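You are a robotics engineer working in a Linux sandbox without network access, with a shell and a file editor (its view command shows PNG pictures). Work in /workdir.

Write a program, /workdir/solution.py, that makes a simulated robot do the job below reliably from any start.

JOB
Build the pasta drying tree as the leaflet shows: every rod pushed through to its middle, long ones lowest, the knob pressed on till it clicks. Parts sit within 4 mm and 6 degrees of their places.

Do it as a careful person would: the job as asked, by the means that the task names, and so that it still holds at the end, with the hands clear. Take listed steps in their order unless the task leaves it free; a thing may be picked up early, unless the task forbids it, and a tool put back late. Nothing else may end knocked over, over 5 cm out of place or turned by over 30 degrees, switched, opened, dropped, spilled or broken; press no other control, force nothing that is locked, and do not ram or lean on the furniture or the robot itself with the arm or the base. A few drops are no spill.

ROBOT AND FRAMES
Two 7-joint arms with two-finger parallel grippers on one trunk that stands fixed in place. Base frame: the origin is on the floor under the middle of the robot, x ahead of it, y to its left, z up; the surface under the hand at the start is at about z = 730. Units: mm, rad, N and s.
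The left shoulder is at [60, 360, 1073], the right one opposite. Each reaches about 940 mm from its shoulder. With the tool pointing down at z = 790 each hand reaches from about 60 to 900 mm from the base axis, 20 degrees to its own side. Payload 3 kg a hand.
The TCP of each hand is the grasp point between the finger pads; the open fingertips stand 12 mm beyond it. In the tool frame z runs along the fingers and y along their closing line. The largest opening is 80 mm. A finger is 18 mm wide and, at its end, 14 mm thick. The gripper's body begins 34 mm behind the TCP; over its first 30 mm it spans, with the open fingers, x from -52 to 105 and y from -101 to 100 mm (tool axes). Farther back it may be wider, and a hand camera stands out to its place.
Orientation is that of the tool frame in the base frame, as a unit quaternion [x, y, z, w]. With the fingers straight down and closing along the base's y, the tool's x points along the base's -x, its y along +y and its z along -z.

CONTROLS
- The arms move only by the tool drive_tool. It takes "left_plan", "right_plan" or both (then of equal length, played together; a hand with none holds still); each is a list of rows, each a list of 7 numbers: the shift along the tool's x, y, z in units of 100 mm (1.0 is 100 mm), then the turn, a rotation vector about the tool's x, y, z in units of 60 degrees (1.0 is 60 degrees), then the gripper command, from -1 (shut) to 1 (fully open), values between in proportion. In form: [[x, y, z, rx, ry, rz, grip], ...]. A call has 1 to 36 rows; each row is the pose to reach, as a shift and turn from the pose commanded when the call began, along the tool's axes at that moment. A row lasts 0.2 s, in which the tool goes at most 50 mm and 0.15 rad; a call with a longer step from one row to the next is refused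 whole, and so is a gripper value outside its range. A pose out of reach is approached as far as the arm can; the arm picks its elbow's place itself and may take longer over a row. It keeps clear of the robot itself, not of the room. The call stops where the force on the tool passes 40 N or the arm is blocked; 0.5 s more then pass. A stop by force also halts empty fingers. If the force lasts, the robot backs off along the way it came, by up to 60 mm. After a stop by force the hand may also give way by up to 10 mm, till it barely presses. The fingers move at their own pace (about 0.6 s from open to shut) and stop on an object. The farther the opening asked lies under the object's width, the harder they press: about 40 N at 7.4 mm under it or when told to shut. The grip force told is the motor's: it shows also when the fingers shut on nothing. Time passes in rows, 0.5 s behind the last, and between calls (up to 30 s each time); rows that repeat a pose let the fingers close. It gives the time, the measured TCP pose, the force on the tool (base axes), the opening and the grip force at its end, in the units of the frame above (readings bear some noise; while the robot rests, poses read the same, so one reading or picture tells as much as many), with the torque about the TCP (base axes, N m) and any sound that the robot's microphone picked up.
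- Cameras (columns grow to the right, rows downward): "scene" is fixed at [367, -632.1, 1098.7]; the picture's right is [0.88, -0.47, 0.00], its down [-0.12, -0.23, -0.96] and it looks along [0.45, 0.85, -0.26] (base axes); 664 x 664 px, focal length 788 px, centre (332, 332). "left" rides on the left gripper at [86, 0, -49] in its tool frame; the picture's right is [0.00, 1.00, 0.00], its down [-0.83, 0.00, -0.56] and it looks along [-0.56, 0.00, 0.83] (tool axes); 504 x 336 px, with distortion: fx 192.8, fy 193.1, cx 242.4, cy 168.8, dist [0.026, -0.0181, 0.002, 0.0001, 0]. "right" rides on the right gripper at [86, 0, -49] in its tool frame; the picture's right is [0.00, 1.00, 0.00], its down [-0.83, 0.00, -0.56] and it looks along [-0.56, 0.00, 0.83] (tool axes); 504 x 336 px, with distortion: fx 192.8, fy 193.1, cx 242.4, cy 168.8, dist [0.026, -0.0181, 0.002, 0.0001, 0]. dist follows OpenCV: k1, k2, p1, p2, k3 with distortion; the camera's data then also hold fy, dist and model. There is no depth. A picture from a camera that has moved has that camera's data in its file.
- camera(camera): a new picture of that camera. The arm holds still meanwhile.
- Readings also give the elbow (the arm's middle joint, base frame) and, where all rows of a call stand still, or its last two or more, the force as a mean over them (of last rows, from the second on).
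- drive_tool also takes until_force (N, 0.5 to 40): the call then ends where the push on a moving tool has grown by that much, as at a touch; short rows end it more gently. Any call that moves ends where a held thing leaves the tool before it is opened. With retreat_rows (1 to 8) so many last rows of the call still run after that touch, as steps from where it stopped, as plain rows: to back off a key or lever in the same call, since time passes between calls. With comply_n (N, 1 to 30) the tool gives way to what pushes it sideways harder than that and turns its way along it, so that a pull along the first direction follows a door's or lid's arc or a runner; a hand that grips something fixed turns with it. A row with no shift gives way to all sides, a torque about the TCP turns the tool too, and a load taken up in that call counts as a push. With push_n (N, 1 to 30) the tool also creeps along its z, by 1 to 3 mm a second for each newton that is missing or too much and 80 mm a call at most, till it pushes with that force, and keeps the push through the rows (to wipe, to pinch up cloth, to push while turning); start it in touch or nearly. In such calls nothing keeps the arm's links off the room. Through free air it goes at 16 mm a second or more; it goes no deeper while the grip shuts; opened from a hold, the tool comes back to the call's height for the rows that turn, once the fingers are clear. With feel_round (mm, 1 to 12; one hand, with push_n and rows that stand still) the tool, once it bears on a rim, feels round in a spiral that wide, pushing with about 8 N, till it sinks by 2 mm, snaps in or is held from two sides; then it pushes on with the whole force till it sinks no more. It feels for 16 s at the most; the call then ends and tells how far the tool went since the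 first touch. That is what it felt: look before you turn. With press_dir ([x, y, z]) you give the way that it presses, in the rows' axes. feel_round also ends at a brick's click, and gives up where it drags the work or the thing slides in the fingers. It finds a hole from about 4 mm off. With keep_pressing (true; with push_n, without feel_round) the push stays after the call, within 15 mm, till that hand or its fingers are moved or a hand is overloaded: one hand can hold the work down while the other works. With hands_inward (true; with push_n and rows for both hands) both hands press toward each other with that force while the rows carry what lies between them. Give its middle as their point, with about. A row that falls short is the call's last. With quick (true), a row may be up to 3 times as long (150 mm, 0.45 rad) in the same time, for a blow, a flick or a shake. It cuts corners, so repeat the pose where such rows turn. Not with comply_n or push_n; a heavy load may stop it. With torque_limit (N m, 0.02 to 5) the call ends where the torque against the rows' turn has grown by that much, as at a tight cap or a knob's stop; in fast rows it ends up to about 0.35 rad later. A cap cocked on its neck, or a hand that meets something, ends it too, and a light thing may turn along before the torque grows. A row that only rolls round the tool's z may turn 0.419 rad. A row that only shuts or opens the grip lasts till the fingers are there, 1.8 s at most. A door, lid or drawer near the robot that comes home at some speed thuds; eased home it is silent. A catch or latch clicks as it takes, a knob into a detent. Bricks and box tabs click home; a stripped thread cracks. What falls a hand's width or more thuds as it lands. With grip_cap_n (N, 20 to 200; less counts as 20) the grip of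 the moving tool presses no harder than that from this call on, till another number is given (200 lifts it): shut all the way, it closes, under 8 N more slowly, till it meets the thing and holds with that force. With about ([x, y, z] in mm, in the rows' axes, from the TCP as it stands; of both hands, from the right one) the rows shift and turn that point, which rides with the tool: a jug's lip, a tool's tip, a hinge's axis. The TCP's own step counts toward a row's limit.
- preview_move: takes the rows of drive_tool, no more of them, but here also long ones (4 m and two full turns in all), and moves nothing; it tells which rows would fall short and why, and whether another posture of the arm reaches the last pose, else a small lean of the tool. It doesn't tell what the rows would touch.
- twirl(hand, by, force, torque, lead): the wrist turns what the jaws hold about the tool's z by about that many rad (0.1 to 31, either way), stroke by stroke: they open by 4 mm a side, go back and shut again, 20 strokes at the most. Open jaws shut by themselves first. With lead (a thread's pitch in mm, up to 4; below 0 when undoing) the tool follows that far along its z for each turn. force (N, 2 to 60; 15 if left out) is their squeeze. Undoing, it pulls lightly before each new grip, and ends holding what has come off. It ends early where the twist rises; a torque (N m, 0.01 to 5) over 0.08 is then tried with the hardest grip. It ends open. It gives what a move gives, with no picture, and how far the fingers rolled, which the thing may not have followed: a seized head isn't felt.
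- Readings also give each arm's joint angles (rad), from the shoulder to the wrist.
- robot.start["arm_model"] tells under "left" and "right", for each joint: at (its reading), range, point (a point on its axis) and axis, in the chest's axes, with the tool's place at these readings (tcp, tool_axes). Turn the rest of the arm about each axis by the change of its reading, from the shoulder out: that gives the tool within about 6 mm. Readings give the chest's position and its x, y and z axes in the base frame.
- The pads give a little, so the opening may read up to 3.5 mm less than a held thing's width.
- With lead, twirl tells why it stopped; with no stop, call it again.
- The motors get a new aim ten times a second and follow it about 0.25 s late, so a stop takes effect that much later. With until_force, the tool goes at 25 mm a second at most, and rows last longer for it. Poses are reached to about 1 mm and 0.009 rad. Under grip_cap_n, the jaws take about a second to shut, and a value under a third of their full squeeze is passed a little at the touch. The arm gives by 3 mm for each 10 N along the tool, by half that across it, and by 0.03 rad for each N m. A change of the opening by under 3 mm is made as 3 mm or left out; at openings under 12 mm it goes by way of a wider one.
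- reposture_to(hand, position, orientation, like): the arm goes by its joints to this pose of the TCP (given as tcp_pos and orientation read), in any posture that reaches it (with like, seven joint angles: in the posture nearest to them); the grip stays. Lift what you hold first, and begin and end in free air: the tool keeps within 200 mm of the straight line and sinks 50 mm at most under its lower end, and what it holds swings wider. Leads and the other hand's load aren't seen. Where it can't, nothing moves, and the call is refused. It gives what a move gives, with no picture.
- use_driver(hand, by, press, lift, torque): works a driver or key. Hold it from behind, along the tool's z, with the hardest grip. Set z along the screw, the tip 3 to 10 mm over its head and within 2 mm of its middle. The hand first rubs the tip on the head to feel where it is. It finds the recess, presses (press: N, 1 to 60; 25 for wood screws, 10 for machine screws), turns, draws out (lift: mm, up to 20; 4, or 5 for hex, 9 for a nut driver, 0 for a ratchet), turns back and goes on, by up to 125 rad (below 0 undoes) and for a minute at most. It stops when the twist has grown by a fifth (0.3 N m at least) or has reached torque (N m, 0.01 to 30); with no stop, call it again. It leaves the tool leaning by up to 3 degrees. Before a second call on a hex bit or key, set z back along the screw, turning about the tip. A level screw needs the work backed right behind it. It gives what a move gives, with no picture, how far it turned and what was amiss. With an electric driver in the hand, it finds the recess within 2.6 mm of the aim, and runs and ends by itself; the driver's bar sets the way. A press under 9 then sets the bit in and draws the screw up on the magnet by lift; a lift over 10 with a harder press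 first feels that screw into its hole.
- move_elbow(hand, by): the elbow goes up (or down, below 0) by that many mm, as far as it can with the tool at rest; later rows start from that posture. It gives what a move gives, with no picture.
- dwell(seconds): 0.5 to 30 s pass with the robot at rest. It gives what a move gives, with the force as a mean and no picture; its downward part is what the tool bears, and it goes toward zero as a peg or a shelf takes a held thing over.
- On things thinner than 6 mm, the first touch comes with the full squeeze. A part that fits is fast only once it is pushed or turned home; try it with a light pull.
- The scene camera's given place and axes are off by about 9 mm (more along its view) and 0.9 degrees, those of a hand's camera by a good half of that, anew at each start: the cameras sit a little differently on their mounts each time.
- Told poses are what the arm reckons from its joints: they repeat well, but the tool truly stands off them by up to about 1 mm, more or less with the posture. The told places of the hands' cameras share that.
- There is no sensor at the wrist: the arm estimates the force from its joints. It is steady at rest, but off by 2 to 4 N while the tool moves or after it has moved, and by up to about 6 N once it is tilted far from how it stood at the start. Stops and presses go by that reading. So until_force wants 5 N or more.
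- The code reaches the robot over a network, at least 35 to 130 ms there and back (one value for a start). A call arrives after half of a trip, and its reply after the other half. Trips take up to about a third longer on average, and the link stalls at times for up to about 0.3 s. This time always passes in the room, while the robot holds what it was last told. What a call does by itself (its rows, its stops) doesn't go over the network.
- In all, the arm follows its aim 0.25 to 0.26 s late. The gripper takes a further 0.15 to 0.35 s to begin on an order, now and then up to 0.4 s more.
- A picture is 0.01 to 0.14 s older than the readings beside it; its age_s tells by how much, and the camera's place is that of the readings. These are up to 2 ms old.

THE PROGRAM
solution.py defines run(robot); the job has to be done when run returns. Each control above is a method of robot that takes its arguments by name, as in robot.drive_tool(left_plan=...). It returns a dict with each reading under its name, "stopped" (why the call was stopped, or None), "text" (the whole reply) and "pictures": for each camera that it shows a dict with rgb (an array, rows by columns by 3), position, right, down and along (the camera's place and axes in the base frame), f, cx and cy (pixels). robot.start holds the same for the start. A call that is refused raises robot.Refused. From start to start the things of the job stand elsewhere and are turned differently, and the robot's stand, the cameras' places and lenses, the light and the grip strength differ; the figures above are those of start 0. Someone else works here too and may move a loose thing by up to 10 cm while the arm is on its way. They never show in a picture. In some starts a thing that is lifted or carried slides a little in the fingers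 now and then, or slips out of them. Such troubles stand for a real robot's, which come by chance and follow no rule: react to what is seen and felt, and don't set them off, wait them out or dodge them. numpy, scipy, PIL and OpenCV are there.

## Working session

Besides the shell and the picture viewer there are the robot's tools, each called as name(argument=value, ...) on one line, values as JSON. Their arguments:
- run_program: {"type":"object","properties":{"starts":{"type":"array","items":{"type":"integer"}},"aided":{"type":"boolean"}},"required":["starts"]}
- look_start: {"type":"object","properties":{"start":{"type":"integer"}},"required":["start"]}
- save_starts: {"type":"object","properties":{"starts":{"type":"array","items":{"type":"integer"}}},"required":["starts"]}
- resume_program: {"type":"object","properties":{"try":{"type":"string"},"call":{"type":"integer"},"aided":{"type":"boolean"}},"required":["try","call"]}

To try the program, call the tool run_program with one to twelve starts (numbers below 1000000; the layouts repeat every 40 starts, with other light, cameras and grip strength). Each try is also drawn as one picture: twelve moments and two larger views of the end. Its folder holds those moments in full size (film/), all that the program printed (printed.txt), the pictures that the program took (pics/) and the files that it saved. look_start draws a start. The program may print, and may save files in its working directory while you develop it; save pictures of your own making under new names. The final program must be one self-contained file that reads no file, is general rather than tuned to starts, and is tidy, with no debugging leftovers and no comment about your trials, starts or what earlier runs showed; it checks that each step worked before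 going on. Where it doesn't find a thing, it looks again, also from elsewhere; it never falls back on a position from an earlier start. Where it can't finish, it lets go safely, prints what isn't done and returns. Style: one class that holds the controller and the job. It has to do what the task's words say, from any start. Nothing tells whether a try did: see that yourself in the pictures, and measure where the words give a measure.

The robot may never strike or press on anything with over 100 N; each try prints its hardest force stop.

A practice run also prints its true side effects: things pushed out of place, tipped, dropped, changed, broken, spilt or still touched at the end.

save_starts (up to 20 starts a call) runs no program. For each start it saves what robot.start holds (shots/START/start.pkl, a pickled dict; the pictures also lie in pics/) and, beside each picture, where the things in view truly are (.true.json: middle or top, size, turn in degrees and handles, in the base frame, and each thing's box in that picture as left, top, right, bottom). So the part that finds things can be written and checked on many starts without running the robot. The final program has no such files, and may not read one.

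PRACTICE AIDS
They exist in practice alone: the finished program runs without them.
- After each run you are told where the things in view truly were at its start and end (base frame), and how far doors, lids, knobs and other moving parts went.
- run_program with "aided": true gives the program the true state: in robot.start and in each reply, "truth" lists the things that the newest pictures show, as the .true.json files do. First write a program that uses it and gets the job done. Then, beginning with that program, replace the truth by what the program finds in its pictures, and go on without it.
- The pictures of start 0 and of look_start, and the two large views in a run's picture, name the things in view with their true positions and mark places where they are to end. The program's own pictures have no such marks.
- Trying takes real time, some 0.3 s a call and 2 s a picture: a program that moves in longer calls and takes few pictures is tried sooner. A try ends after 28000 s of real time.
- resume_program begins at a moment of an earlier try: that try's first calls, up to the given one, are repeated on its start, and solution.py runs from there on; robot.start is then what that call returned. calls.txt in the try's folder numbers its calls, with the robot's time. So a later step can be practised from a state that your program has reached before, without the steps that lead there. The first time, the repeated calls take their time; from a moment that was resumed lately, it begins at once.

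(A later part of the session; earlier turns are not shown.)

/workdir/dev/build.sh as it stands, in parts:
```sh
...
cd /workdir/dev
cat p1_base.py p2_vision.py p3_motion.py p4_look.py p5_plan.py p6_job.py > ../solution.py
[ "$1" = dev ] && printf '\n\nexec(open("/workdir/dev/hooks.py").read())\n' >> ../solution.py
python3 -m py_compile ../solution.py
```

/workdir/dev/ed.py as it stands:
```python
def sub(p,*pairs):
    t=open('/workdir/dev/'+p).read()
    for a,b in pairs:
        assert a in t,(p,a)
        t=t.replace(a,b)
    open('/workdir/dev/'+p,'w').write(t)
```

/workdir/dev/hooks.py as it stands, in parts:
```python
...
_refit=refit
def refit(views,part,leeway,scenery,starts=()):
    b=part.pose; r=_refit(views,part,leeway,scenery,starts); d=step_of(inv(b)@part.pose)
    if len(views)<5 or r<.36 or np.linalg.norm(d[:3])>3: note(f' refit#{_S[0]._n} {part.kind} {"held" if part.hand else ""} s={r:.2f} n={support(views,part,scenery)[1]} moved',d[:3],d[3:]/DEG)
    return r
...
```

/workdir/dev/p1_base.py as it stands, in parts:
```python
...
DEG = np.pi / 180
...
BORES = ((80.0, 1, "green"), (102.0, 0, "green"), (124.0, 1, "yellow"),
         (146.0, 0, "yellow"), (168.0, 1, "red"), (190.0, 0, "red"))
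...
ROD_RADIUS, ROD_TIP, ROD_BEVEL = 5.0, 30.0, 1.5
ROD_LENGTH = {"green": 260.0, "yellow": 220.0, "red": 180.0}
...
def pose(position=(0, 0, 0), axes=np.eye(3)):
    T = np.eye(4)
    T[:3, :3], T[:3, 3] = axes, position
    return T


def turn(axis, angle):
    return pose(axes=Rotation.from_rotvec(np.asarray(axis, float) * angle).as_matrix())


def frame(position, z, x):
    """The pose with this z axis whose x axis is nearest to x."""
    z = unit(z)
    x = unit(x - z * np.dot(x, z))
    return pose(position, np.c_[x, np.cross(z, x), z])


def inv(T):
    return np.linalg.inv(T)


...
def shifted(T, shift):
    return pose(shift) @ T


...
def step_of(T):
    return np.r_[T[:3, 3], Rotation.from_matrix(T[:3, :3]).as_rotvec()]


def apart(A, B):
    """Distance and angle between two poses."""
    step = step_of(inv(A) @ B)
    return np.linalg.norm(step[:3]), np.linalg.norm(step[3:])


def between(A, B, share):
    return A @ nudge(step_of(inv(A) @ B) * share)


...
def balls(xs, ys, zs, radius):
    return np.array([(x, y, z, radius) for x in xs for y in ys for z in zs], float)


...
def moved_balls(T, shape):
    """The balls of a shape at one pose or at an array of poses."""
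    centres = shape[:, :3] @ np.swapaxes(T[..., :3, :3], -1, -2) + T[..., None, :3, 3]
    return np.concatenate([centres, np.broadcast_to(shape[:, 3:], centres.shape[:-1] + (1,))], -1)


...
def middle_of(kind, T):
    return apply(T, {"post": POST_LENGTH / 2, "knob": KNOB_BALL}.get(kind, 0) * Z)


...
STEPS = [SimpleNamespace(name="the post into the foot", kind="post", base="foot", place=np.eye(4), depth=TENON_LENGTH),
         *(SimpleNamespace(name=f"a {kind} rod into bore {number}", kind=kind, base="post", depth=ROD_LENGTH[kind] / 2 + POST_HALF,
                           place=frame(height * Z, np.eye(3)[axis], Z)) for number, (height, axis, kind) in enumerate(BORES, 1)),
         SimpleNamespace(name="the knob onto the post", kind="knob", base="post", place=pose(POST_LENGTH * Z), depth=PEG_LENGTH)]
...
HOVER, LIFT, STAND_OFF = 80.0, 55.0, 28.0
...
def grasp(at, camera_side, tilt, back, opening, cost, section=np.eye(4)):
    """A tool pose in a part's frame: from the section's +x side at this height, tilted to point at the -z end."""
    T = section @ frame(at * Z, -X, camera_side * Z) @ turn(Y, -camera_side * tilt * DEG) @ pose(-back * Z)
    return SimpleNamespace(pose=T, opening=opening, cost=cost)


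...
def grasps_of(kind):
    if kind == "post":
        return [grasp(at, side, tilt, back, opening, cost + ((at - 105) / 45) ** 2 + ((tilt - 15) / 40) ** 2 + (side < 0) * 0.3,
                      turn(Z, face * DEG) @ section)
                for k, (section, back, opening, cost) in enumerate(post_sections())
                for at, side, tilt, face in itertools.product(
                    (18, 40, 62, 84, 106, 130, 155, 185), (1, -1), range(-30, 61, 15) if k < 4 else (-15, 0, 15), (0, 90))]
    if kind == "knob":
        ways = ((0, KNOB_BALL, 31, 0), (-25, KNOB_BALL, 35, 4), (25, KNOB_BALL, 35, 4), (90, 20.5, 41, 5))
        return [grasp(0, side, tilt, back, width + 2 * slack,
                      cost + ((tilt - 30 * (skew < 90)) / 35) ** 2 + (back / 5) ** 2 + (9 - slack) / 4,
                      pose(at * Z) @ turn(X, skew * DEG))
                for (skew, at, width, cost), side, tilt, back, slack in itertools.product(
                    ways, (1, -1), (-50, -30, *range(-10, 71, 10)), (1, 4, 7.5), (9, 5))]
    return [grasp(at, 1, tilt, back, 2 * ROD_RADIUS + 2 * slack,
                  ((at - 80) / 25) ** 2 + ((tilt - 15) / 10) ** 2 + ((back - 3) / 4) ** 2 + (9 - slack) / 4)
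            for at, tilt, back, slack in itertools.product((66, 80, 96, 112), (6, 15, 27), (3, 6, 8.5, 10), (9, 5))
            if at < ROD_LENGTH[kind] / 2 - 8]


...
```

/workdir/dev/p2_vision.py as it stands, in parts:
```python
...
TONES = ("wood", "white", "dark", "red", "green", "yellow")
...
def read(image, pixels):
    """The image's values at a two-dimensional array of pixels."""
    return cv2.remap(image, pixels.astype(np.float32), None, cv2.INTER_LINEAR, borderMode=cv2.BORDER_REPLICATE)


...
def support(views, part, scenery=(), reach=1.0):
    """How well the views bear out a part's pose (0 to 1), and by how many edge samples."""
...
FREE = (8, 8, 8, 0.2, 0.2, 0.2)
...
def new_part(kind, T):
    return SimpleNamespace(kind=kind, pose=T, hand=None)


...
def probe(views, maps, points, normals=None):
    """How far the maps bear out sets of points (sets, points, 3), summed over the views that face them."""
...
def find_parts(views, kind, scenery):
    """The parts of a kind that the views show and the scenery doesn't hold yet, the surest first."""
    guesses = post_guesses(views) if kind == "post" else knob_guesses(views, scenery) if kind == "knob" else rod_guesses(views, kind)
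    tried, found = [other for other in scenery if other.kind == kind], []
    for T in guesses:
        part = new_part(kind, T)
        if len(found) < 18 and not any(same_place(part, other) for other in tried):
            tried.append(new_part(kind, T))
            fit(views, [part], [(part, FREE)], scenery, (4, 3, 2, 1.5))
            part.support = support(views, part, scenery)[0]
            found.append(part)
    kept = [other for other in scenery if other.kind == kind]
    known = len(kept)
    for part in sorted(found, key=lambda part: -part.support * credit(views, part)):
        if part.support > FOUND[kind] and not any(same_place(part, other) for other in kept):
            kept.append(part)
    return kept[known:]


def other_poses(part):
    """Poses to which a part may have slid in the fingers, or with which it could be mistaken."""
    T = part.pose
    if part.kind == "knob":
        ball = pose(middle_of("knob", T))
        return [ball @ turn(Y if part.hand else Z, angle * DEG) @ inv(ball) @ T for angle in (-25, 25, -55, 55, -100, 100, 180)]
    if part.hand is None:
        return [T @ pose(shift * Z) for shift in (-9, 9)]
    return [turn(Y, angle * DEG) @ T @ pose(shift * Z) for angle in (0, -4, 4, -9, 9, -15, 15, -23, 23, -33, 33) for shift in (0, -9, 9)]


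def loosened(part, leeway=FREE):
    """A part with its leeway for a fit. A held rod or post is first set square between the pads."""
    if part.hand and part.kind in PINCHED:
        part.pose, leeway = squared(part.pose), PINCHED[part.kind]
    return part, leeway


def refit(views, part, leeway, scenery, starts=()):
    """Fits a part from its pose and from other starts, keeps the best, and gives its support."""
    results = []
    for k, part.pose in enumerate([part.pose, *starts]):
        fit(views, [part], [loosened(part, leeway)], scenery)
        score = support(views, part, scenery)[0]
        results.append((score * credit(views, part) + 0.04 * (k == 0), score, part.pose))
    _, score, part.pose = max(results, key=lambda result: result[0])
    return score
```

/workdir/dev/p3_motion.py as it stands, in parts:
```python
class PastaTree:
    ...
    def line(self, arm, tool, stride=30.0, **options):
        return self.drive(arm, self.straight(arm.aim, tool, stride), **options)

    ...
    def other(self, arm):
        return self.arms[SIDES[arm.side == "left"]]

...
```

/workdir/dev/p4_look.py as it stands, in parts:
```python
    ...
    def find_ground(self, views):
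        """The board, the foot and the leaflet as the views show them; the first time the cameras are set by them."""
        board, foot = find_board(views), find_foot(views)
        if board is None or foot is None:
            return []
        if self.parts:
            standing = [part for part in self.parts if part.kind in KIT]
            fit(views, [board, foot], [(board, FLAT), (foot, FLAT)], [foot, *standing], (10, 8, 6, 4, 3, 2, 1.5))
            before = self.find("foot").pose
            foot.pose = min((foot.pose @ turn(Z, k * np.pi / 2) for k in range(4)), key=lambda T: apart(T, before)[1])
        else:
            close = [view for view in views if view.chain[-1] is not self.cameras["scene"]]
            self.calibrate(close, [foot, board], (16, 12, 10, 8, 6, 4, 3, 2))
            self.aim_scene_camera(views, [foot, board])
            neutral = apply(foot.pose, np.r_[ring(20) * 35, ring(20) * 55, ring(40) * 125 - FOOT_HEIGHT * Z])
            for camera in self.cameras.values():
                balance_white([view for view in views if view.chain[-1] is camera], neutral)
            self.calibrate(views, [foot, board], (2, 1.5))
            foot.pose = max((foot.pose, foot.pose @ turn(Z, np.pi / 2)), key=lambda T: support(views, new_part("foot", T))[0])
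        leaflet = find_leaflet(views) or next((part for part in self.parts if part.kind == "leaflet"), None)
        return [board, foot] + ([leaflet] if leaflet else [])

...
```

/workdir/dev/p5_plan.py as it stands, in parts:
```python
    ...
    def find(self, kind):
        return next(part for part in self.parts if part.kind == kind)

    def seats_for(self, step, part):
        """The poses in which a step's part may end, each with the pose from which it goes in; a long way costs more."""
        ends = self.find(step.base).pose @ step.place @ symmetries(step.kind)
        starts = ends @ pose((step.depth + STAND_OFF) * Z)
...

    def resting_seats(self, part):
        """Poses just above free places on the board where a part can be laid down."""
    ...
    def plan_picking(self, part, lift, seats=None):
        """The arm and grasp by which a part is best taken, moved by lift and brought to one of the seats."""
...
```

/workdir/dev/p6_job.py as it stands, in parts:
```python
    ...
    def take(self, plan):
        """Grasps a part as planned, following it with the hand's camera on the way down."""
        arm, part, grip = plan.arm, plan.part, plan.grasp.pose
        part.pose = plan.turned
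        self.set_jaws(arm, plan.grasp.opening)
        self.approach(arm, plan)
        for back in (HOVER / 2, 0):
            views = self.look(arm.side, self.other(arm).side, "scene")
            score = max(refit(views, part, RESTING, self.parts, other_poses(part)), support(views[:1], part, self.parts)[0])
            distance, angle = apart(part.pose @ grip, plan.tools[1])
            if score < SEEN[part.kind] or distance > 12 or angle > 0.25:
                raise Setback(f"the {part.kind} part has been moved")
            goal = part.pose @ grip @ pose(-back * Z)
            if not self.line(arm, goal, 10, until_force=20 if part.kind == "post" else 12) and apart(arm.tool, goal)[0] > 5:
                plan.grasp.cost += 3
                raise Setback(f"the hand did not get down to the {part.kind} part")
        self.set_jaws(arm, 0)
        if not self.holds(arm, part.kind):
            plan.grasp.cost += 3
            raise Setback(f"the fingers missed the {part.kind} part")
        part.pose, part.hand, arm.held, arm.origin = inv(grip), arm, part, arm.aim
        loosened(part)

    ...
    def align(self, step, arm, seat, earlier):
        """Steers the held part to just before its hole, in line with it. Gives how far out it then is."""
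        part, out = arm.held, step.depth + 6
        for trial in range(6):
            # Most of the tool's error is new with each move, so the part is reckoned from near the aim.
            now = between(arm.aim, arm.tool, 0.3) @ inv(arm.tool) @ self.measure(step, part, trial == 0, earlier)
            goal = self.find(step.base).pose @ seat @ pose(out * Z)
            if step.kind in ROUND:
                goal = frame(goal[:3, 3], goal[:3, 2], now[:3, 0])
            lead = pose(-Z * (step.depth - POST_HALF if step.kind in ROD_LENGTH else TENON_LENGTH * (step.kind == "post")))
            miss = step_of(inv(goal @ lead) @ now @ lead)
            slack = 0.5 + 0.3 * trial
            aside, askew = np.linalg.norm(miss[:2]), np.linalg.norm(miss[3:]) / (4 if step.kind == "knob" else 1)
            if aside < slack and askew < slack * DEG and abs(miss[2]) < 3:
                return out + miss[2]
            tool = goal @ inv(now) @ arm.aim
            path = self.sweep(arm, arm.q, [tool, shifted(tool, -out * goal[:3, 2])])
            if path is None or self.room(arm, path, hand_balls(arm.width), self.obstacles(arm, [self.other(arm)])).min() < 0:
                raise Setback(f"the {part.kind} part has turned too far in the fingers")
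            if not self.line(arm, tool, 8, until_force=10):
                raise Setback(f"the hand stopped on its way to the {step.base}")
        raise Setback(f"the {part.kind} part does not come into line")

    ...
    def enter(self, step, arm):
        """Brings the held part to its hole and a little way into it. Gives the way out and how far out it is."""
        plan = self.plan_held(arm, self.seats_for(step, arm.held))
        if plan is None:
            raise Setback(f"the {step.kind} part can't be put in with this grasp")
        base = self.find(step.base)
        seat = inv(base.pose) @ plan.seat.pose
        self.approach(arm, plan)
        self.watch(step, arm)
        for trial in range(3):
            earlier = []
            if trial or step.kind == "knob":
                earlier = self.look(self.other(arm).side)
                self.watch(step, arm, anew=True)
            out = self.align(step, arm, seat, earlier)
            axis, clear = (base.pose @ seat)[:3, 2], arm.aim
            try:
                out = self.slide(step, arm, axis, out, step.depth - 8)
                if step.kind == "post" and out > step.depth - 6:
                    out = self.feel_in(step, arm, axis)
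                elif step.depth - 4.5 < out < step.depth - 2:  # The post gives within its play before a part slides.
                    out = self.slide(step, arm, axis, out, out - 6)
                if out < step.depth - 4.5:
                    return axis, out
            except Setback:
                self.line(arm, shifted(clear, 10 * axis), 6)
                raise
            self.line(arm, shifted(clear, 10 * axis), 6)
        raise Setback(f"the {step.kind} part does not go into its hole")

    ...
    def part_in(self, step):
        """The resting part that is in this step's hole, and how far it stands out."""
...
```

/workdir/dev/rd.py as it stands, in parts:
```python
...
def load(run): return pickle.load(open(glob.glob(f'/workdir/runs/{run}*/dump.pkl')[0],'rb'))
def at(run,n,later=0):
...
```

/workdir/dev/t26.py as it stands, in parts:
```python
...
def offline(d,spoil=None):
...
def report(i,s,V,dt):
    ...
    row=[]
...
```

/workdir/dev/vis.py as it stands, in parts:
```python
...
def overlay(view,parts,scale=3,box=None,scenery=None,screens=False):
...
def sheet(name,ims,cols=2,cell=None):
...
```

View /workdir/runs/033_start133/film.png

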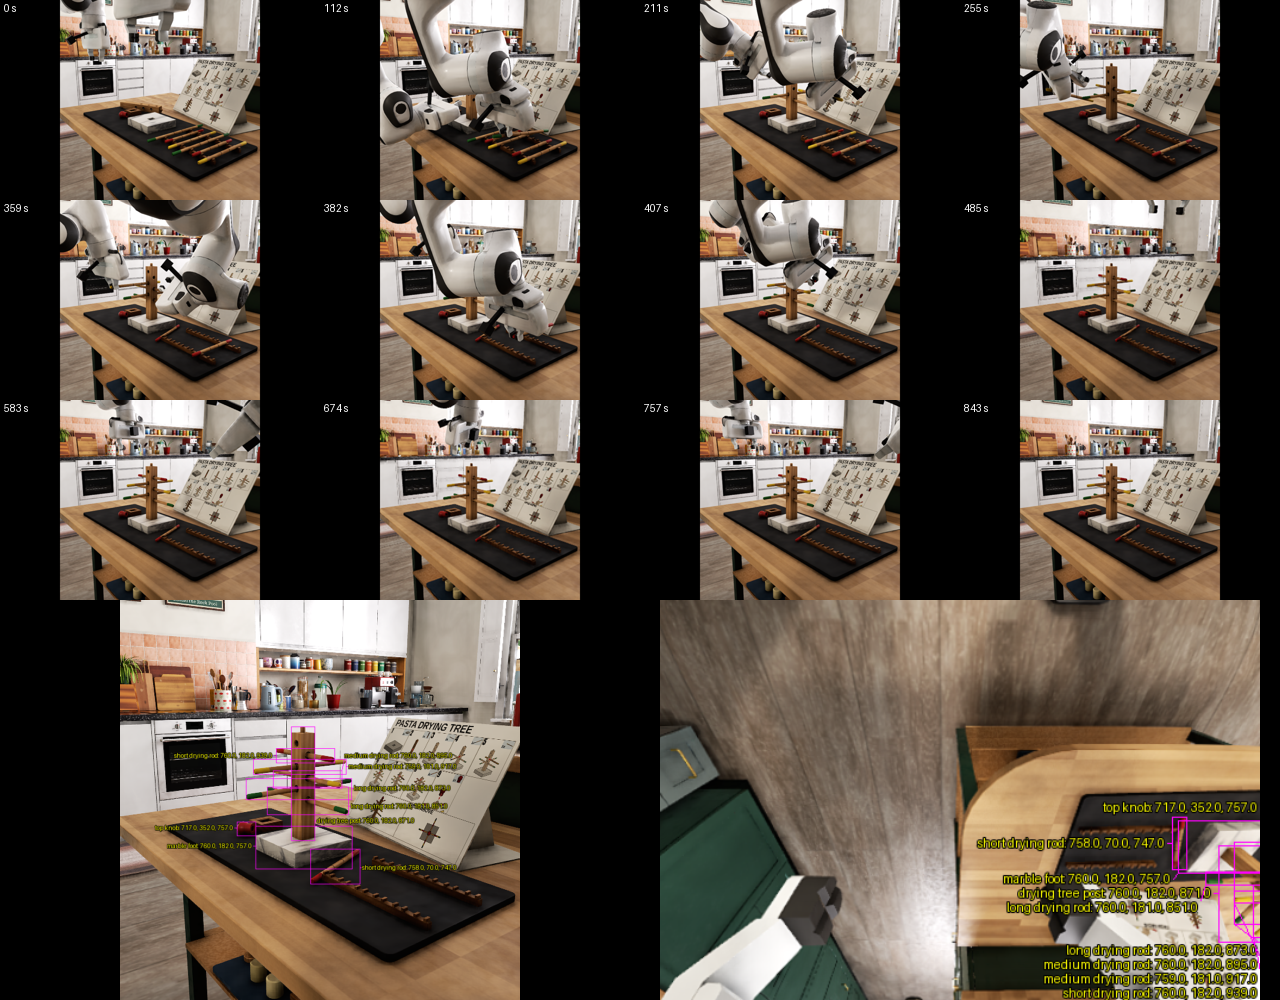

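```bash
cd /workdir/dev && awk '$1>190 && $1<370' ../runs/033_start133/log.txt | cut -c1-200 | head -50; cat > t32.py <<'EOF'
from rd import *
run=sys.argv[1]; side=sys.argv[2]
start,dump=load(run); prev=None
for n in range(int(sys.argv[3]),int(sys.argv[4])):
    tool,q,w,op,aim=dump[n][1]['arms'][side]
    e=np.r_[(tool-aim)[:3,3],step_of(tool@inv(aim))[3:]/DEG]
    h=[T for k,T,s in dump[n+1][1]['parts'] if s]
    print(n,'tool-aim',e,'cmd',None if prev is None else np.r_[(aim-prev)[:3,3],step_of(aim@inv(prev))[3:]/DEG],'held',step_of(h[0])*[1,1,1,57,57,57] if h else ''); prev=aim
EOF
python3 t32.py 033_start133 right 72 80;  python3 t32.py 033_start125 left 12 24
```

```text
 190.1  meas#36 out=-0.5 tip [-1. -0.] ang=0.20 s 0.42/131 0.52/81 0.59/110 0.50/99 0.39/101 0.48/84 base [759.8 181.9 874.5] F 
 190.1 DO a yellow rod into bore 3
 190.1 plan yellow right at81 tilt15 cam+1 lean0 op28 c1.0 0s at [ 690.1 -176.1  761.9]
 190.1 plan yellow right at81 tilt15 cam+1 lean0 op28 c1.1 0s at [686.3 -55.7 761.9]
 194.0  refit#37 yellow  s=0.53 n=272 moved [-0.2  0.3 -0.8] [-0.1 -0.1  0. ]
 196.5  refit#38 yellow  s=0.50 n=202 moved [-0.   0.1 -1.2] [0. 0. 0.]
 200.4  took w 9.0 err [ 1.7  0.6 -0. ]
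 201.9  refit#39 yellow held s=0.50 n=134 moved [ 1.2 -0.3  1.1] [-0.3  0.1 -0. ]
 201.9  route 0s [[771, -173, 814], [764, 28, 897]]
 210.4  watch 1s cam [596.1 206.8 966.2] holder z [ 0.5  0.3 -0.8]
 210.4  refit#40 yellow held s=0.46 n=189 moved [-1.2  0.2 -0.9] [0.2 0.2 0. ]
 210.4  meas#40 out=153.1 tip [-0.7 -1. ] ang=0.32 s 0.42/105 0.49/84 0.00/0 0.35/68 0.46/24 0.54/76 base [759.5 182.6 896.5] F [-1.7 -1.8 -0.5]
 213.9  meas#41 out=132.7 tip [-1.6 -0.8] ang=0.59 s 0.40/105 0.47/84 0.00/0 0.33/69 0.48/26 0.52/61 base [759.6 182.8 896.5] F [-1.3 -1.4 -0.3]
 215.5  meas#42 out=123.1 tip [-1.2 -1.4] ang=1.34 s 0.37/93 0.46/78 0.00/0 0.33/72 0.51/29 0.51/53 base [759.6 187.5 896.4] F [-0.2 -2.3  0.7]
 216.8  meas#43 out=112.2 tip [-1.4 -0.5] ang=0.48 s 0.38/83 0.47/77 0.00/0 0.28/69 0.56/31 0.50/52 base [759.5 183.1 896.4] F [-1.1 -1.2 -0.9]
 219.8  meas#44 out=62.1 tip [-1.1  0.2] ang=0.28 s 0.42/81 0.50/71 0.07/3 0.29/69 0.54/30 0.50/44 base [759.4 182.9 896.3] F [-1.4 -1.5 -0.7]
 222.8  meas#45 out=11.8 tip [0.  0.8] ang=0.31 s 0.54/77 0.50/62 0.14/11 0.28/67 0.55/27 0.51/46 base [759.4 182.6 896.3] F [ 0.3 -0.6  0. ]
 224.3  meas#46 out=0.3 tip [-0.5  0.6] ang=0.27 s 0.54/77 0.52/59 0.12/13 0.30/69 0.56/28 0.51/48 base [759.4 183.  896.3] F [-0.3 -1.7  1.3]
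 228.1  meas#47 out=-0.2 tip [-1.2 -0.3] ang=0.26 s 0.53/115 0.54/68 0.43/60 0.30/67 0.49/107 0.55/108 base [759.6 182.6 896.3] F 
 228.1 DO a yellow rod into bore 4
 228.1 plan yellow right at81 tilt15 cam+1 lean0 op28 c1.1 0s at [686.3 -55.7 761.9]
 232.5  refit#48 yellow  s=0.50 n=282 moved [-0.1  0.1 -0.6] [-0.  0. -0.]
 235.1  refit#49 yellow  s=0.50 n=264 moved [ 0.2 -0.2 -1. ] [ 0. -0. -0.]
 239.1  took w 9.0 err [1.5 0.6 0.1]
 240.8  refit#50 yellow held s=0.48 n=151 moved [ 0.1  0.  -0. ] [-0.1  0.2 -0. ]
 247.2  route 1s [[768, -53, 813], [618, 9, 874], [606, 178, 918]]
 255.1  watch 1s cam [ 727.1  339.2 1016.5] holder z [ 0.3  0.5 -0.8]
 255.1  refit#51 yellow held s=0.20 n=195 moved [-2.5 -0.1 -5.3] [0.  2.4 0. ]
 255.1  refit#51 yellow held s=0.20 n=193 moved [-2.7 -0.1 -5.2] [0.1 2.6 0. ]
 255.1 SETBACK the post or the part for it is not where it should be ['do', 'enter', 'align', 'measure']
 265.0 LAY DOWN
 265.0  route 1s [[611, 179, 914], [610, 143, 922], [622, 110, 847], [656, 72, 838], [774, -53, 811]]
 273.6  drive right False stopped in row 6 (right hand): the force on the tool changed by as much as was asked; the  [] F [-0.2 -1.6  0.2] left 8.4 w 9.0 []
 315.7  refit#58 yellow  s=0.57 n=469 moved [-2.6  0.6  4.2] [ 0.1 -3.  -0. ]
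 315.7  refit#58 red  s=0.05 n=397 moved [-0.2  0.  -5.4] [0.3 0.4 0. ]
 315.7  refit#58 knob  s=0.37 n=190 moved [0.8 4.4 3.7] [ 0.2 -0.7 -0. ]
 315.7 SURVEY 13s [('foot', 759, 182, 772), ('leaflet', 981, 148, 730), ('post', 760, 182, 872), ('green', 760, 182, 874), ('green', 760, 182, 851), ('yellow', 760, 182, 896), ('yellow', 770, -52, 759
 315.7 DO a yellow rod into bore 4
 315.7 plan yellow left at98 tilt15 cam+1 lean0 op28 c1.3 0s at [672.2 -55.8 765. ]
 333.2  refit#59 yellow  s=0.46 n=298 moved [-0.6  1.  -1.1] [-0.2 -0.1  0. ]
 335.8  refit#60 yellow  s=0.48 n=286 moved [-0.1  0.1 -0.1] [0. 0. 0.]
 339.8  took w 9.0 err [ 1.1  1.4 -1. ]
 341.4  refit#61 yellow held s=0.45 n=183 moved [ 3.1 -0.1  2.6] [0.1 0.5 0. ]
 341.4  route 1s [[768, -51, 816], [616, 91, 942], [606, 174, 919]]
 350.1  watch 1s cam [678.8  -2.2 998.2] holder z [ 0.3  0.  -1. ]
 350.1  refit#62 yellow held s=0.49 n=266 moved [-1.4  0.6  0.4] [-0.1 -0.4 -0. ]
 350.1  meas#62 out=152.4 tip [-1.8  0.3] ang=0.84 s 0.37/75 0.47/89 0.58/100 0.53/44 0.51/182 0.60/160 base [759.9 181.5 918.6] F [ 3.   2.  -0.9]
 354.1  meas#63 out=132.1 tip [1.4 0.4] ang=0.20 s 0.36/75 0.42/96 0.54/99 0.62/44 0.50/177 0.59/152 base [760.  181.7 918.6] F [1.3 0.3 0.2]
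 355.8  meas#64 out=117.5 tip [0.5 0.3] ang=0.17 s 0.38/69 0.44/95 0.57/89 0.62/47 0.53/171 0.58/149 base [760.  181.7 918.5] F [ 1.  -0.3 -0.5]
 358.8  meas#65 out=68.2 tip [ 0.3 -0.1] ang=0.20 s 0.42/62 0.46/78 0.61/64 0.59/52 0.48/169 0.56/147 base [760.3 181.6 918.5] F [-0.6  1.1  1.1]
72 tool-aim [-0.07 -0.59 -0.51  0.07 -0.14  0.11] cmd None held [-78.42  -0.03  23.51  -0.07 104.21   0.09]
73 tool-aim [-0.04 -0.2  -0.36  0.    0.   -0.16] cmd [-3.24 19.41  1.26 -1.29 -0.04 -1.01] held [-76.56   0.04  23.99  -0.05 105.41   0.07]
74 tool-aim [-0.15 -1.28  0.28  0.12 -0.1   0.05] cmd [ 0.21  1.07 -0.74  1.01  0.04  0.67] held [-77.73   0.01  23.21  -0.12 104.37   0.16]
75 tool-aim [-0.21 -0.59  0.05 -0.09 -0.08 -0.28] cmd [-0.04 -0.69  0.53 -0.99 -0.04 -0.59] held [-76.73   0.07  24.16  -0.05 105.43   0.07]
76 tool-aim [ 0.11 -0.82 -0.37  0.1  -0.11  0.11] cmd [-0.22  0.83 -0.48  1.02  0.04  0.53] held [-77.58   0.08  23.25  -0.11 104.32   0.14]
77 tool-aim [ 0.02 -0.88 -0.21 -0.11 -0.1  -0.08] cmd [ 0.28 -0.54  0.94 -1.04 -0.04 -0.57] held [-76.74   0.04  23.7   -0.06 105.17   0.08]
78 tool-aim [-0.16 -0.72  0.01 -0.08 -0.11 -0.15] cmd [-0.52 14.64 -0.02 -0.    0.    0.  ] held [-77.72   0.02  23.49  -0.07 104.67   0.09]
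79 tool-aim [-0.6  -0.09 -0.1  -0.08 -0.11 -0.15] cmd [-1.77 49.97 -0.08  0.    0.   -0.  ] held [-76.91   0.11  24.01  -0.08 105.13   0.1 ]
12 tool-aim [-0.13 -0.29 -0.49 -0.08 -0.06 -0.38] cmd None held [-147.54    0.05   48.2   -80.13   80.17  -60.84]
13 tool-aim [ 0.  0.  0.  0. -0.  0.] cmd [ 0.17 -0.79 -5.89 -0.08 -0.09 -0.15] held [-147.43    0.09   47.78  -80.03   80.08  -60.95]
14 tool-aim [ 0.  0.  0. -0.  0. -0.] cmd [-3.    0.6  -1.   -0.06 -0.65 -0.73] held [-146.66    0.03   47.42  -79.99   80.01  -60.92]
15 tool-aim [-0.62  0.32 -3.59  0.26  0.67  0.99] cmd [ 2.82  0.18 16.89  0.14  0.75  0.88] held [-146.66    0.03   47.42  -79.99   80.01  -60.92]
16 tool-aim [-0.42 -0.28 -3.89  0.15  0.69  0.88] cmd [ 0.  0.  0.  0. -0. -0.] held [-146.36    0.05   48.52  -80.28   80.27  -60.7 ]
17 tool-aim [-0.48 -0.18 -3.73  0.1   0.73  0.78] cmd [-0.14 -0.19 -9.26  0.16 -0.1  -0.36] held [-146.35    0.04   48.29  -80.17   80.27  -60.69]
18 tool-aim [ 0.  0.  0. -0.  0. -0.] cmd [-0.08 -0.18 -7.53 -0.01  0.62  0.76] held [-146.76    0.13   46.84  -79.85   79.9   -61.09]
19 tool-aim [ 0.  0.  0. -0.  0.  0.] cmd [-2.1  -0.1  -1.2  -0.34 -0.4   0.41] held [-146.14   -0.08   45.46  -79.49   79.53  -61.23]
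20 tool-aim [-0.67 -0.37 -3.83  0.28  0.78  0.03] cmd [ 2.17  0.27 18.73  0.35 -0.22 -1.17] held [-146.14   -0.08   45.46  -79.49   79.53  -61.23]
21 tool-aim [-0.67 -0.17 -3.73  0.1   0.73 -0.03] cmd [ 0.  0.  0. -0.  0.  0.] held [-146.01   -0.1    45.73  -79.77   79.44  -61.34]
22 tool-aim [-0.61 -0.01 -3.4   0.46  0.6  -0.09] cmd [  0.34   0.44 -11.12  -1.11   0.     0.55] held [-146.07   -0.21   45.53  -79.69   79.41  -61.31]
23 tool-aim [ 0.  0.  0.  0. -0. -0.] cmd [-0.71 -0.11 -7.5   0.29  0.55 -0.15] held [-146.3    -0.05   44.64  -79.43   79.23  -61.56]
```

```bash
cd /workdir/dev && cat > t34.py <<'EOF'
from rd import *
ims=[]
for n,k in ((47,2),(48,2),(49,0),(50,2),(51,0),(51,1),(51,2)):
    s,V=at('033_start133',n,1); v=V[k]
    o=overlay(v,[p for p in s.parts if p.kind not in('board','leaflet')],2,scenery=s.parts,screens=False)
    o=(o if v.rgb.shape[0]<400 else o[450:1150,200:1250]).copy(); cv2.putText(o,f'{n}',(5,35),0,1.3,(255,255,0),2); ims.append(o)
sheet('m',ims[1:],3,(660,440))
EOF
python3 t34.py
```

```text
(no output)
```

View /workdir/dev/v/m.png

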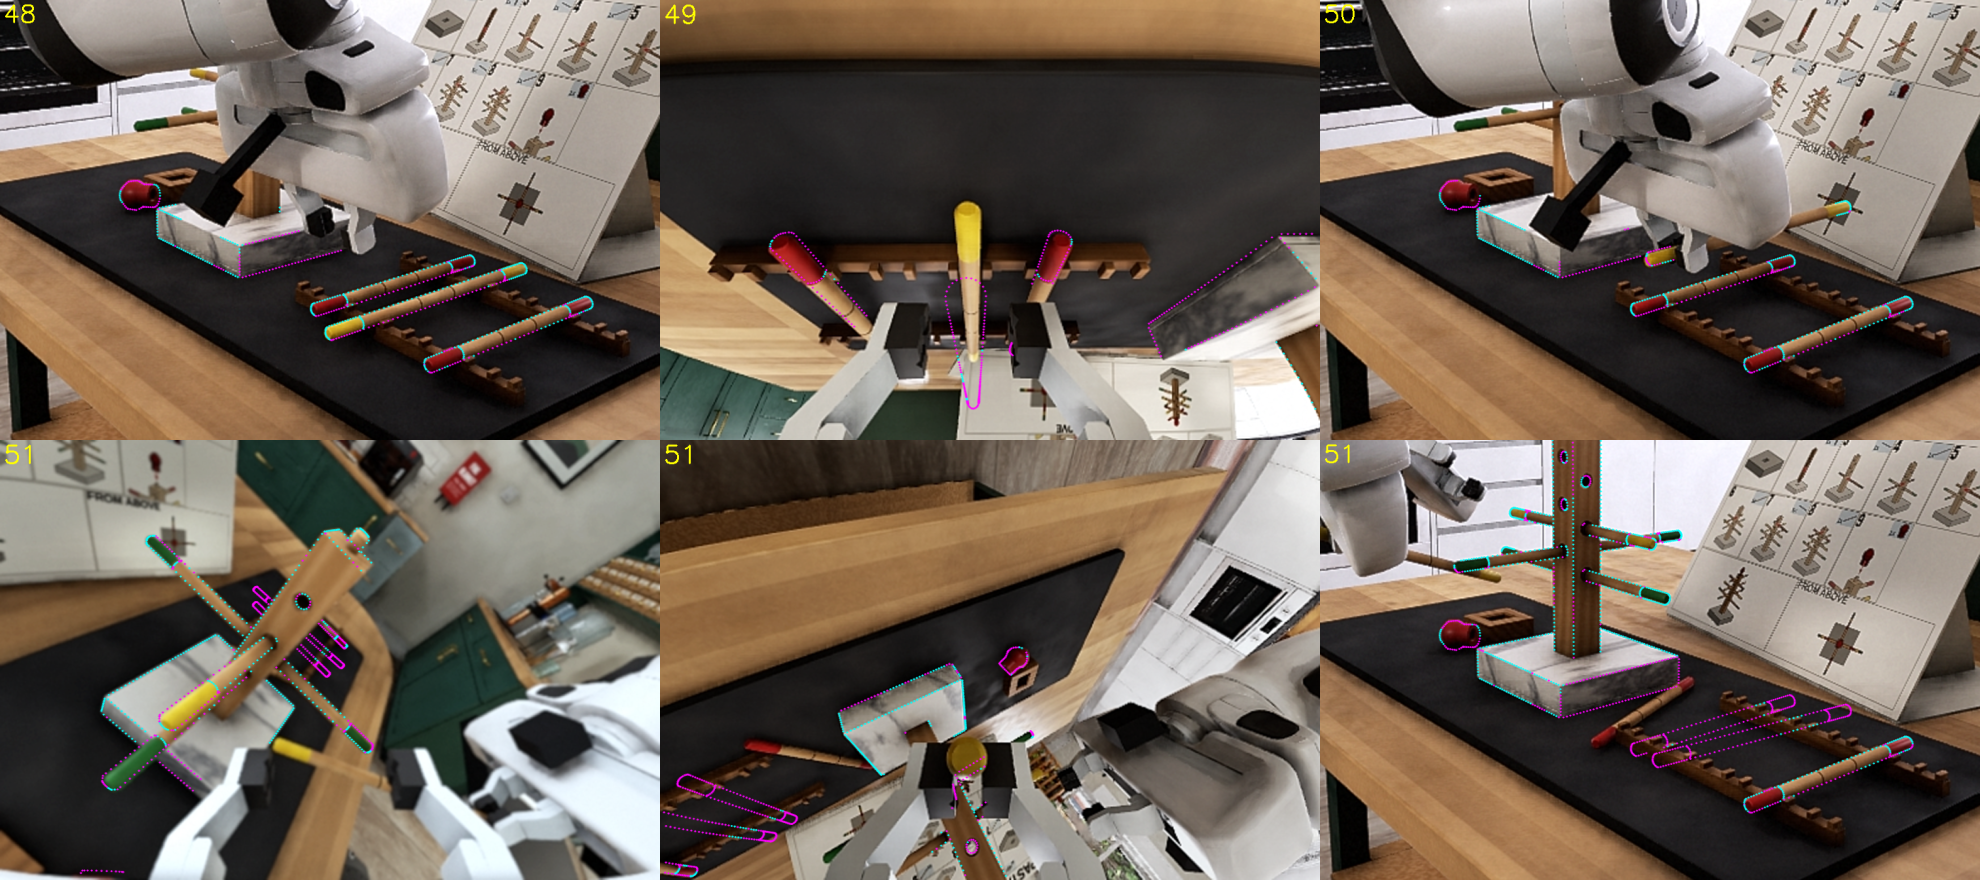

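```bash
cd /workdir/dev && cat > t35.py <<'EOF'
from rd import *
s,V=at('033_start133',51,0); p=s.arms['right'].held; T=p.pose
for a in range(-70,71,5):
    r=[]
    for sh in (-18,-9,0,9,18):
        p.pose=turn(Y,a*DEG)@T@pose(sh*Z); sc=refit(V,p,FREE,s.parts); r.append('%.2f(%3.0f)'%(sc,step_of(p.pose@inv(T))[4]/DEG))
    print(a,*r)
EOF
python3 t35.py
```

```text
-70 0.08(-69) 0.07(-70) 0.11(-72) 0.08(-72) 0.07(-69)
-65 0.08(-65) 0.07(-67) 0.11(-67) 0.07(-67) 0.08(-67)
-60 0.09(-60) 0.07(-60) 0.11(-60) 0.11(-60) 0.07(-60)
-55 0.10(-54) 0.08(-54) 0.11(-55) 0.11(-54) 0.07(-54)
-50 0.09(-50) 0.07(-49) 0.10(-51) 0.11(-49) 0.07(-50)
-45 0.09(-45) 0.08(-45) 0.10(-46) 0.11(-44) 0.07(-47)
-40 0.09(-40) 0.07(-40) 0.10(-41) 0.10(-40) 0.06(-41)
-35 0.08(-36) 0.07(-36) 0.10(-37) 0.10(-35) 0.06(-37)
-30 0.08(-31) 0.07(-30) 0.10(-31) 0.10(-30) 0.06(-29)
-25 0.09(-25) 0.07(-25) 0.10(-26) 0.10(-25) 0.06(-26)
-20 0.09(-21) 0.09(-20) 0.09(-22) 0.10(-21) 0.10(-18)
-15 0.13(-15) 0.13(-14) 0.12(-15) 0.13(-14) 0.12(-13)
-10 0.14(-11) 0.14(-11) 0.14(-11) 0.13(-10) 0.13(-10)
-5 0.15( -5) 0.15( -5) 0.13( -7) 0.14( -5) 0.15( -3)
0 0.16( -0) 0.18(  1) 0.20(  2) 0.19(  2) 0.18(  2)
5 0.16(  3) 0.19(  2) 0.18(  4) 0.16(  4) 0.17(  5)
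10 0.19(  9) 0.18(  9) 0.17( 10) 0.17( 10) 0.16( 10)
15 0.13( 14) 0.12( 14) 0.11( 15) 0.12( 15) 0.09( 15)
20 0.19( 19) 0.18( 20) 0.13( 21) 0.12( 21) 0.09( 21)
25 0.33( 24) 0.37( 24) 0.24( 27) 0.19( 27) 0.19( 26)
30 0.21( 28) 0.16( 32) 0.15( 31) 0.14( 31) 0.13( 31)
35 0.18( 34) 0.13( 39) 0.13( 38) 0.13( 36) 0.11( 38)
40 0.13( 39) 0.11( 43) 0.11( 42) 0.10( 42) 0.09( 41)
45 0.10( 45) 0.10( 44) 0.09( 44) 0.08( 46) 0.09( 44)
50 0.08( 50) 0.09( 48) 0.10( 47) 0.07( 50) 0.07( 49)
55 0.07( 56) 0.08( 52) 0.09( 51) 0.07( 55) 0.07( 54)
60 0.07( 60) 0.08( 58) 0.08( 57) 0.06( 58) 0.06( 62)
65 0.07( 65) 0.08( 63) 0.08( 62) 0.05( 65) 0.05( 63)
70 0.06( 72) 0.07( 68) 0.06( 69) 0.05( 70) 0.06( 70)
```

```bash
cd /workdir/dev && cat > /tmp/e.py <<'EOF'
from ed import sub
s=open('p2_vision.py').read()
a=s.index("def other_poses(part):"); b=s.index("def loosened(")
s=s[:a]+'''def swung_poses(views, rod):
    """The likeliest poses of a held rod that may have swung and slid in the fingers, going by its coloured tips."""
    swings = np.array([turn(Y, angle * DEG) for angle in np.arange(-90, 90, 1.5)])
    poses = swings[:, None] @ rod.pose @ np.array([pose(shift * Z) for shift in range(-30, 31, 5)])
    tips = np.outer((1, -1), ROD_LENGTH[rod.kind] / 2 - np.linspace(2, ROD_TIP - 2, 5)).ravel()
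    score = 0.0
    for view in views:
        points = moved_balls(view.stands[rod.hand.side].pose @ poses, balls([0], [0], tips, 0))[..., :3]
        colour = cv2.blur(view.tones[..., TONES.index(rod.kind)], (3, 3))
        score = score + probe([view], [colour], points.reshape(-1, len(tips), 3)).reshape(poses.shape[:2])
    peaks = score == ndimage.maximum_filter(score, (5, 3))
    return list(poses[peaks][np.argsort(-score[peaks])[:8]])


def other_poses(views, part):
    """Poses to which a part may have slid in the fingers, or with which it could be mistaken."""
    T = part.pose
    if part.kind == "knob":
        ball = pose(middle_of("knob", T))
        return [ball @ turn(Y if part.hand else Z, angle * DEG) @ inv(ball) @ T for angle in (-25, 25, -55, 55, -100, 100, 180)]
    poses = [T @ pose(shift * Z) for shift in (-9, 9)]
    if part.kind in ROD_LENGTH:
        return poses + (swung_poses(views, part) if part.hand else [])
    screws = [T @ pose(k * (BORES[1][0] - BORES[0][0]) * Z) @ turn(Z, k * np.pi / 2) for k in (-1, 1, 0, -2, 2, -3, 3)]
    if part.hand:
        return screws[:2] + [turn(Y, angle * DEG) @ slid for angle in (0, -4, 4, -9, 9, -15, 15, -23, 23, -33, 33) for slid in (T, *poses)]
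    flip = frame((BORES[0][0] + BORES[-1][0]) * Z, -Z, Y)
    return poses if T[2, 2] > 0.9 else poses + screws[:5] + [screw @ flip for screw in screws]


'''+s[b:]
open('p2_vision.py','w').write(s)
sub('p2_vision.py',
('''def refit(views, part, leeway, scenery, starts=()):
    """Fits a part from its pose and from other starts, keeps the best, and gives its support."""
    results = []
    for k, part.pose in enumerate([part.pose, *starts]):
''','''def refit(views, part, leeway, scenery):
    """Fits a part from its pose and from other likely ones, keeps the best, and gives its support."""
    results = []
    for k, part.pose in enumerate([part.pose, *other_poses(views, part)]):
'''),
('''    kept = [other for other in scenery if other.kind == kind]
''','''    if kind == "post" and found:
        best = max(found, key=lambda part: part.support)
        best.support = refit(views, best, FREE, scenery)
    kept = [other for other in scenery if other.kind == kind]
'''))
for f in ('p4_look.py','p6_job.py'):
    s=open(f).read().replace(', other_poses(part))',')'); open(f,'w').write(s)
sub('hooks.py',('def refit(views,part,leeway,scenery,starts=()):','def refit(views,part,leeway,scenery):'),('_refit(views,part,leeway,scenery,starts)','_refit(views,part,leeway,scenery)'))
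sub('p4_look.py',('''            before = self.find("foot").pose
            foot.pose = min((foot.pose @ turn(Z, k * np.pi / 2) for k in range(4)), key=lambda T: apart(T, before)[1])
''','''            before = self.find("foot").pose
            foot.pose = min((foot.pose @ turn(Z, k * np.pi / 2) for k in range(4)), key=lambda T: apart(T, before)[1])
'''),
('''            foot.pose = max((foot.pose, foot.pose @ turn(Z, np.pi / 2)), key=lambda T: support(views, new_part("foot", T))[0])
''','''        if self.part_in(STEPS[0])[0] is None:
            foot.pose = max((foot.pose, foot.pose @ turn(Z, np.pi / 2)), key=lambda T: support(views, new_part("foot", T))[0])
'''))
sub('p1_base.py',('''    return [grasp(at, 1, tilt, back, 2 * ROD_RADIUS + 2 * slack,
                  ((at - 80) / 25) ** 2 + ((tilt - 15) / 10) ** 2 + ((back - 3) / 4) ** 2 + (9 - slack) / 4)
            for at, tilt, back, slack in itertools.product((66, 80, 96, 112), (6, 15, 27), (3, 6, 8.5, 10), (9, 5))
            if at < ROD_LENGTH[kind] / 2 - 8]
''','''    by_the_end = [grasp(at, 1, tilt, back, 2 * (ROD_RADIUS + slack),
                        ((at - 80) / 25) ** 2 + ((tilt - 15) / 10) ** 2 + ((back - 3) / 4) ** 2 + (9 - slack) / 4)
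                  for at, tilt, back, slack in itertools.product((66, 80, 96, 112), (6, 15, 27), (3, 6, 8.5, 10), (9, 5))
                  if at < ROD_LENGTH[kind] / 2 - 8]
    # For a rod that lies flat in a tight place: anywhere along it, with the fingertips just under its axis.
    anywhere = [grasp(at, side, tilt, 12 + (9 * abs(np.sin(tilt * DEG)) - 3.7) / np.cos(tilt * DEG), 2 * (ROD_RADIUS + slack),
                      7 + (tilt / 30) ** 2 + (9 - slack) / 4)
                for at, side, tilt, slack in itertools.product(
                    np.arange(ROD_LENGTH[kind] / 2 - 5, 0, -13), (1, -1), (-25, 0, 20, 35, 50), (7, 3))]
    return by_the_end + anywhere
'''))
sub('p6_job.py',('''            tool = goal @ inv(now) @ arm.aim
''','''            tool = between(now, goal, 0.7 if trial > 1 else 1) @ inv(now) @ arm.aim
'''),
('''                raise
            self.line(arm, shifted(clear, 10 * axis), 6)
''','''                raise
            self.line(arm, shifted(clear, 10 * axis), 6)
            arm.aim = arm.tool
'''))
EOF
PYTHONPATH=. python3 /tmp/e.py; grep -n "other_poses" p*.py | cut -c1-120
cat > t35.py <<'EOF'
from rd import *
import t26
s,V=at('033_start133',51,0); p=s.arms['right'].held; T=p.pose
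t=time.time(); print(refit(V,p,FREE,s.parts),step_of(p.pose@inv(T)),time.time()-t)
s,V=at('033_start133',90,0); rod=[p for p in s.parts if p.kind=='red' and p.pose[2,3]<800][0]
for seats in (s.seats_for(STEPS[6],rod),s.resting_seats(rod)):
    t=time.time(); p,c=s.plan_picking(rod,LIFT*Z,seats); print(c,time.time()-t,p and (p.arm.side,p.tools[1]))
t=time.time(); s,V=t26.offline('/workdir/runs/033_start125'); t26.report(125,s,V,time.time()-t); print(support(V,s.find('post'),s.parts))
EOF
python3 t35.py
```

```text
p2_vision.py:501:def other_poses(views, part):
p2_vision.py:527:    for k, part.pose in enumerate([part.pose, *other_poses(views, part)]):
0.33554135501367405 [-8.03  0.44 13.94  0.    0.42  0.  ] 0.5705904960632324
12.03718884844426 5.457703590393066 ('right', array([[ -0.86,  -0.4 ,   0.31, 676.77],
       [ -0.38,   0.91,   0.14,  34.09],
       [ -0.34,   0.  ,  -0.94, 758.19],
       [  0.  ,   0.  ,   0.  ,   1.  ]]))
13.569778718168331 6.909999370574951 ('left', array([[ -0.86,  -0.4 ,   0.31, 676.77],
       [ -0.38,   0.91,   0.14,  34.09],
       [ -0.34,   0.  ,  -0.94, 758.19],
       [  0.  ,   0.  ,   0.  ,   1.  ]]))
125 | 8 | err1.7 | l  5.8mm 0.5d foot0.80 rods0.47 | r  4.7mm 0.5d foot0.73 rods0.47 | s  7.8mm 1.1d foot0.48 rods0.44 | 26s
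(np.float64(0.49797815488440056), 637)
```

```bash
cd /workdir; ls; ls dev; wc -l dev/p*.py; cat dev/build.sh; ls runs | tail -5
```

```text
__pycache__
dev
pics
runs
shots
solution.py
start0
__pycache__
build.sh
devtruth.py
ed.py
exp1.py
extra.py
geo.py
hooks.py
kin.py
lay.py
lg.sh
mont.py
p1_base.py
p2_vision.py
p3_motion.py
p4_look.py
p5_plan.py
p6_job.py
probe.py
rd.py
t1.py
t10.py
t11.py
t12.py
t13.py
t14.py
t15.py
t16.py
t17.py
t18.py
t19.py
t2.py
t20.py
t21.py
t22.py
t23.py
t24.py
t25.py
t26.py
t27.py
t28.py
t29.py
t3.py
t30.py
t31.py
t32.py
t33.py
t34.py
t35.py
t4.py
t5.py
t6.py
t7.py
t8.py
t9.py
v
vis.py
  434 dev/p1_base.py
  532 dev/p2_vision.py
  255 dev/p3_motion.py
  161 dev/p4_look.py
   81 dev/p5_plan.py
  305 dev/p6_job.py
   33 dev/probe.py
 1801 total
#!/bin/sh
# build.sh        -> the clean solution.py ;  build.sh dev -> the same with the logging hooks
cd /workdir/dev
cat p1_base.py p2_vision.py p3_motion.py p4_look.py p5_plan.py p6_job.py > ../solution.py
[ "$1" = dev ] && printf '\n\nexec(open("/workdir/dev/hooks.py").read())\n' >> ../solution.py
python3 -m py_compile ../solution.py
033_start129
033_start133
033_start136
033_start179
033_start195
```

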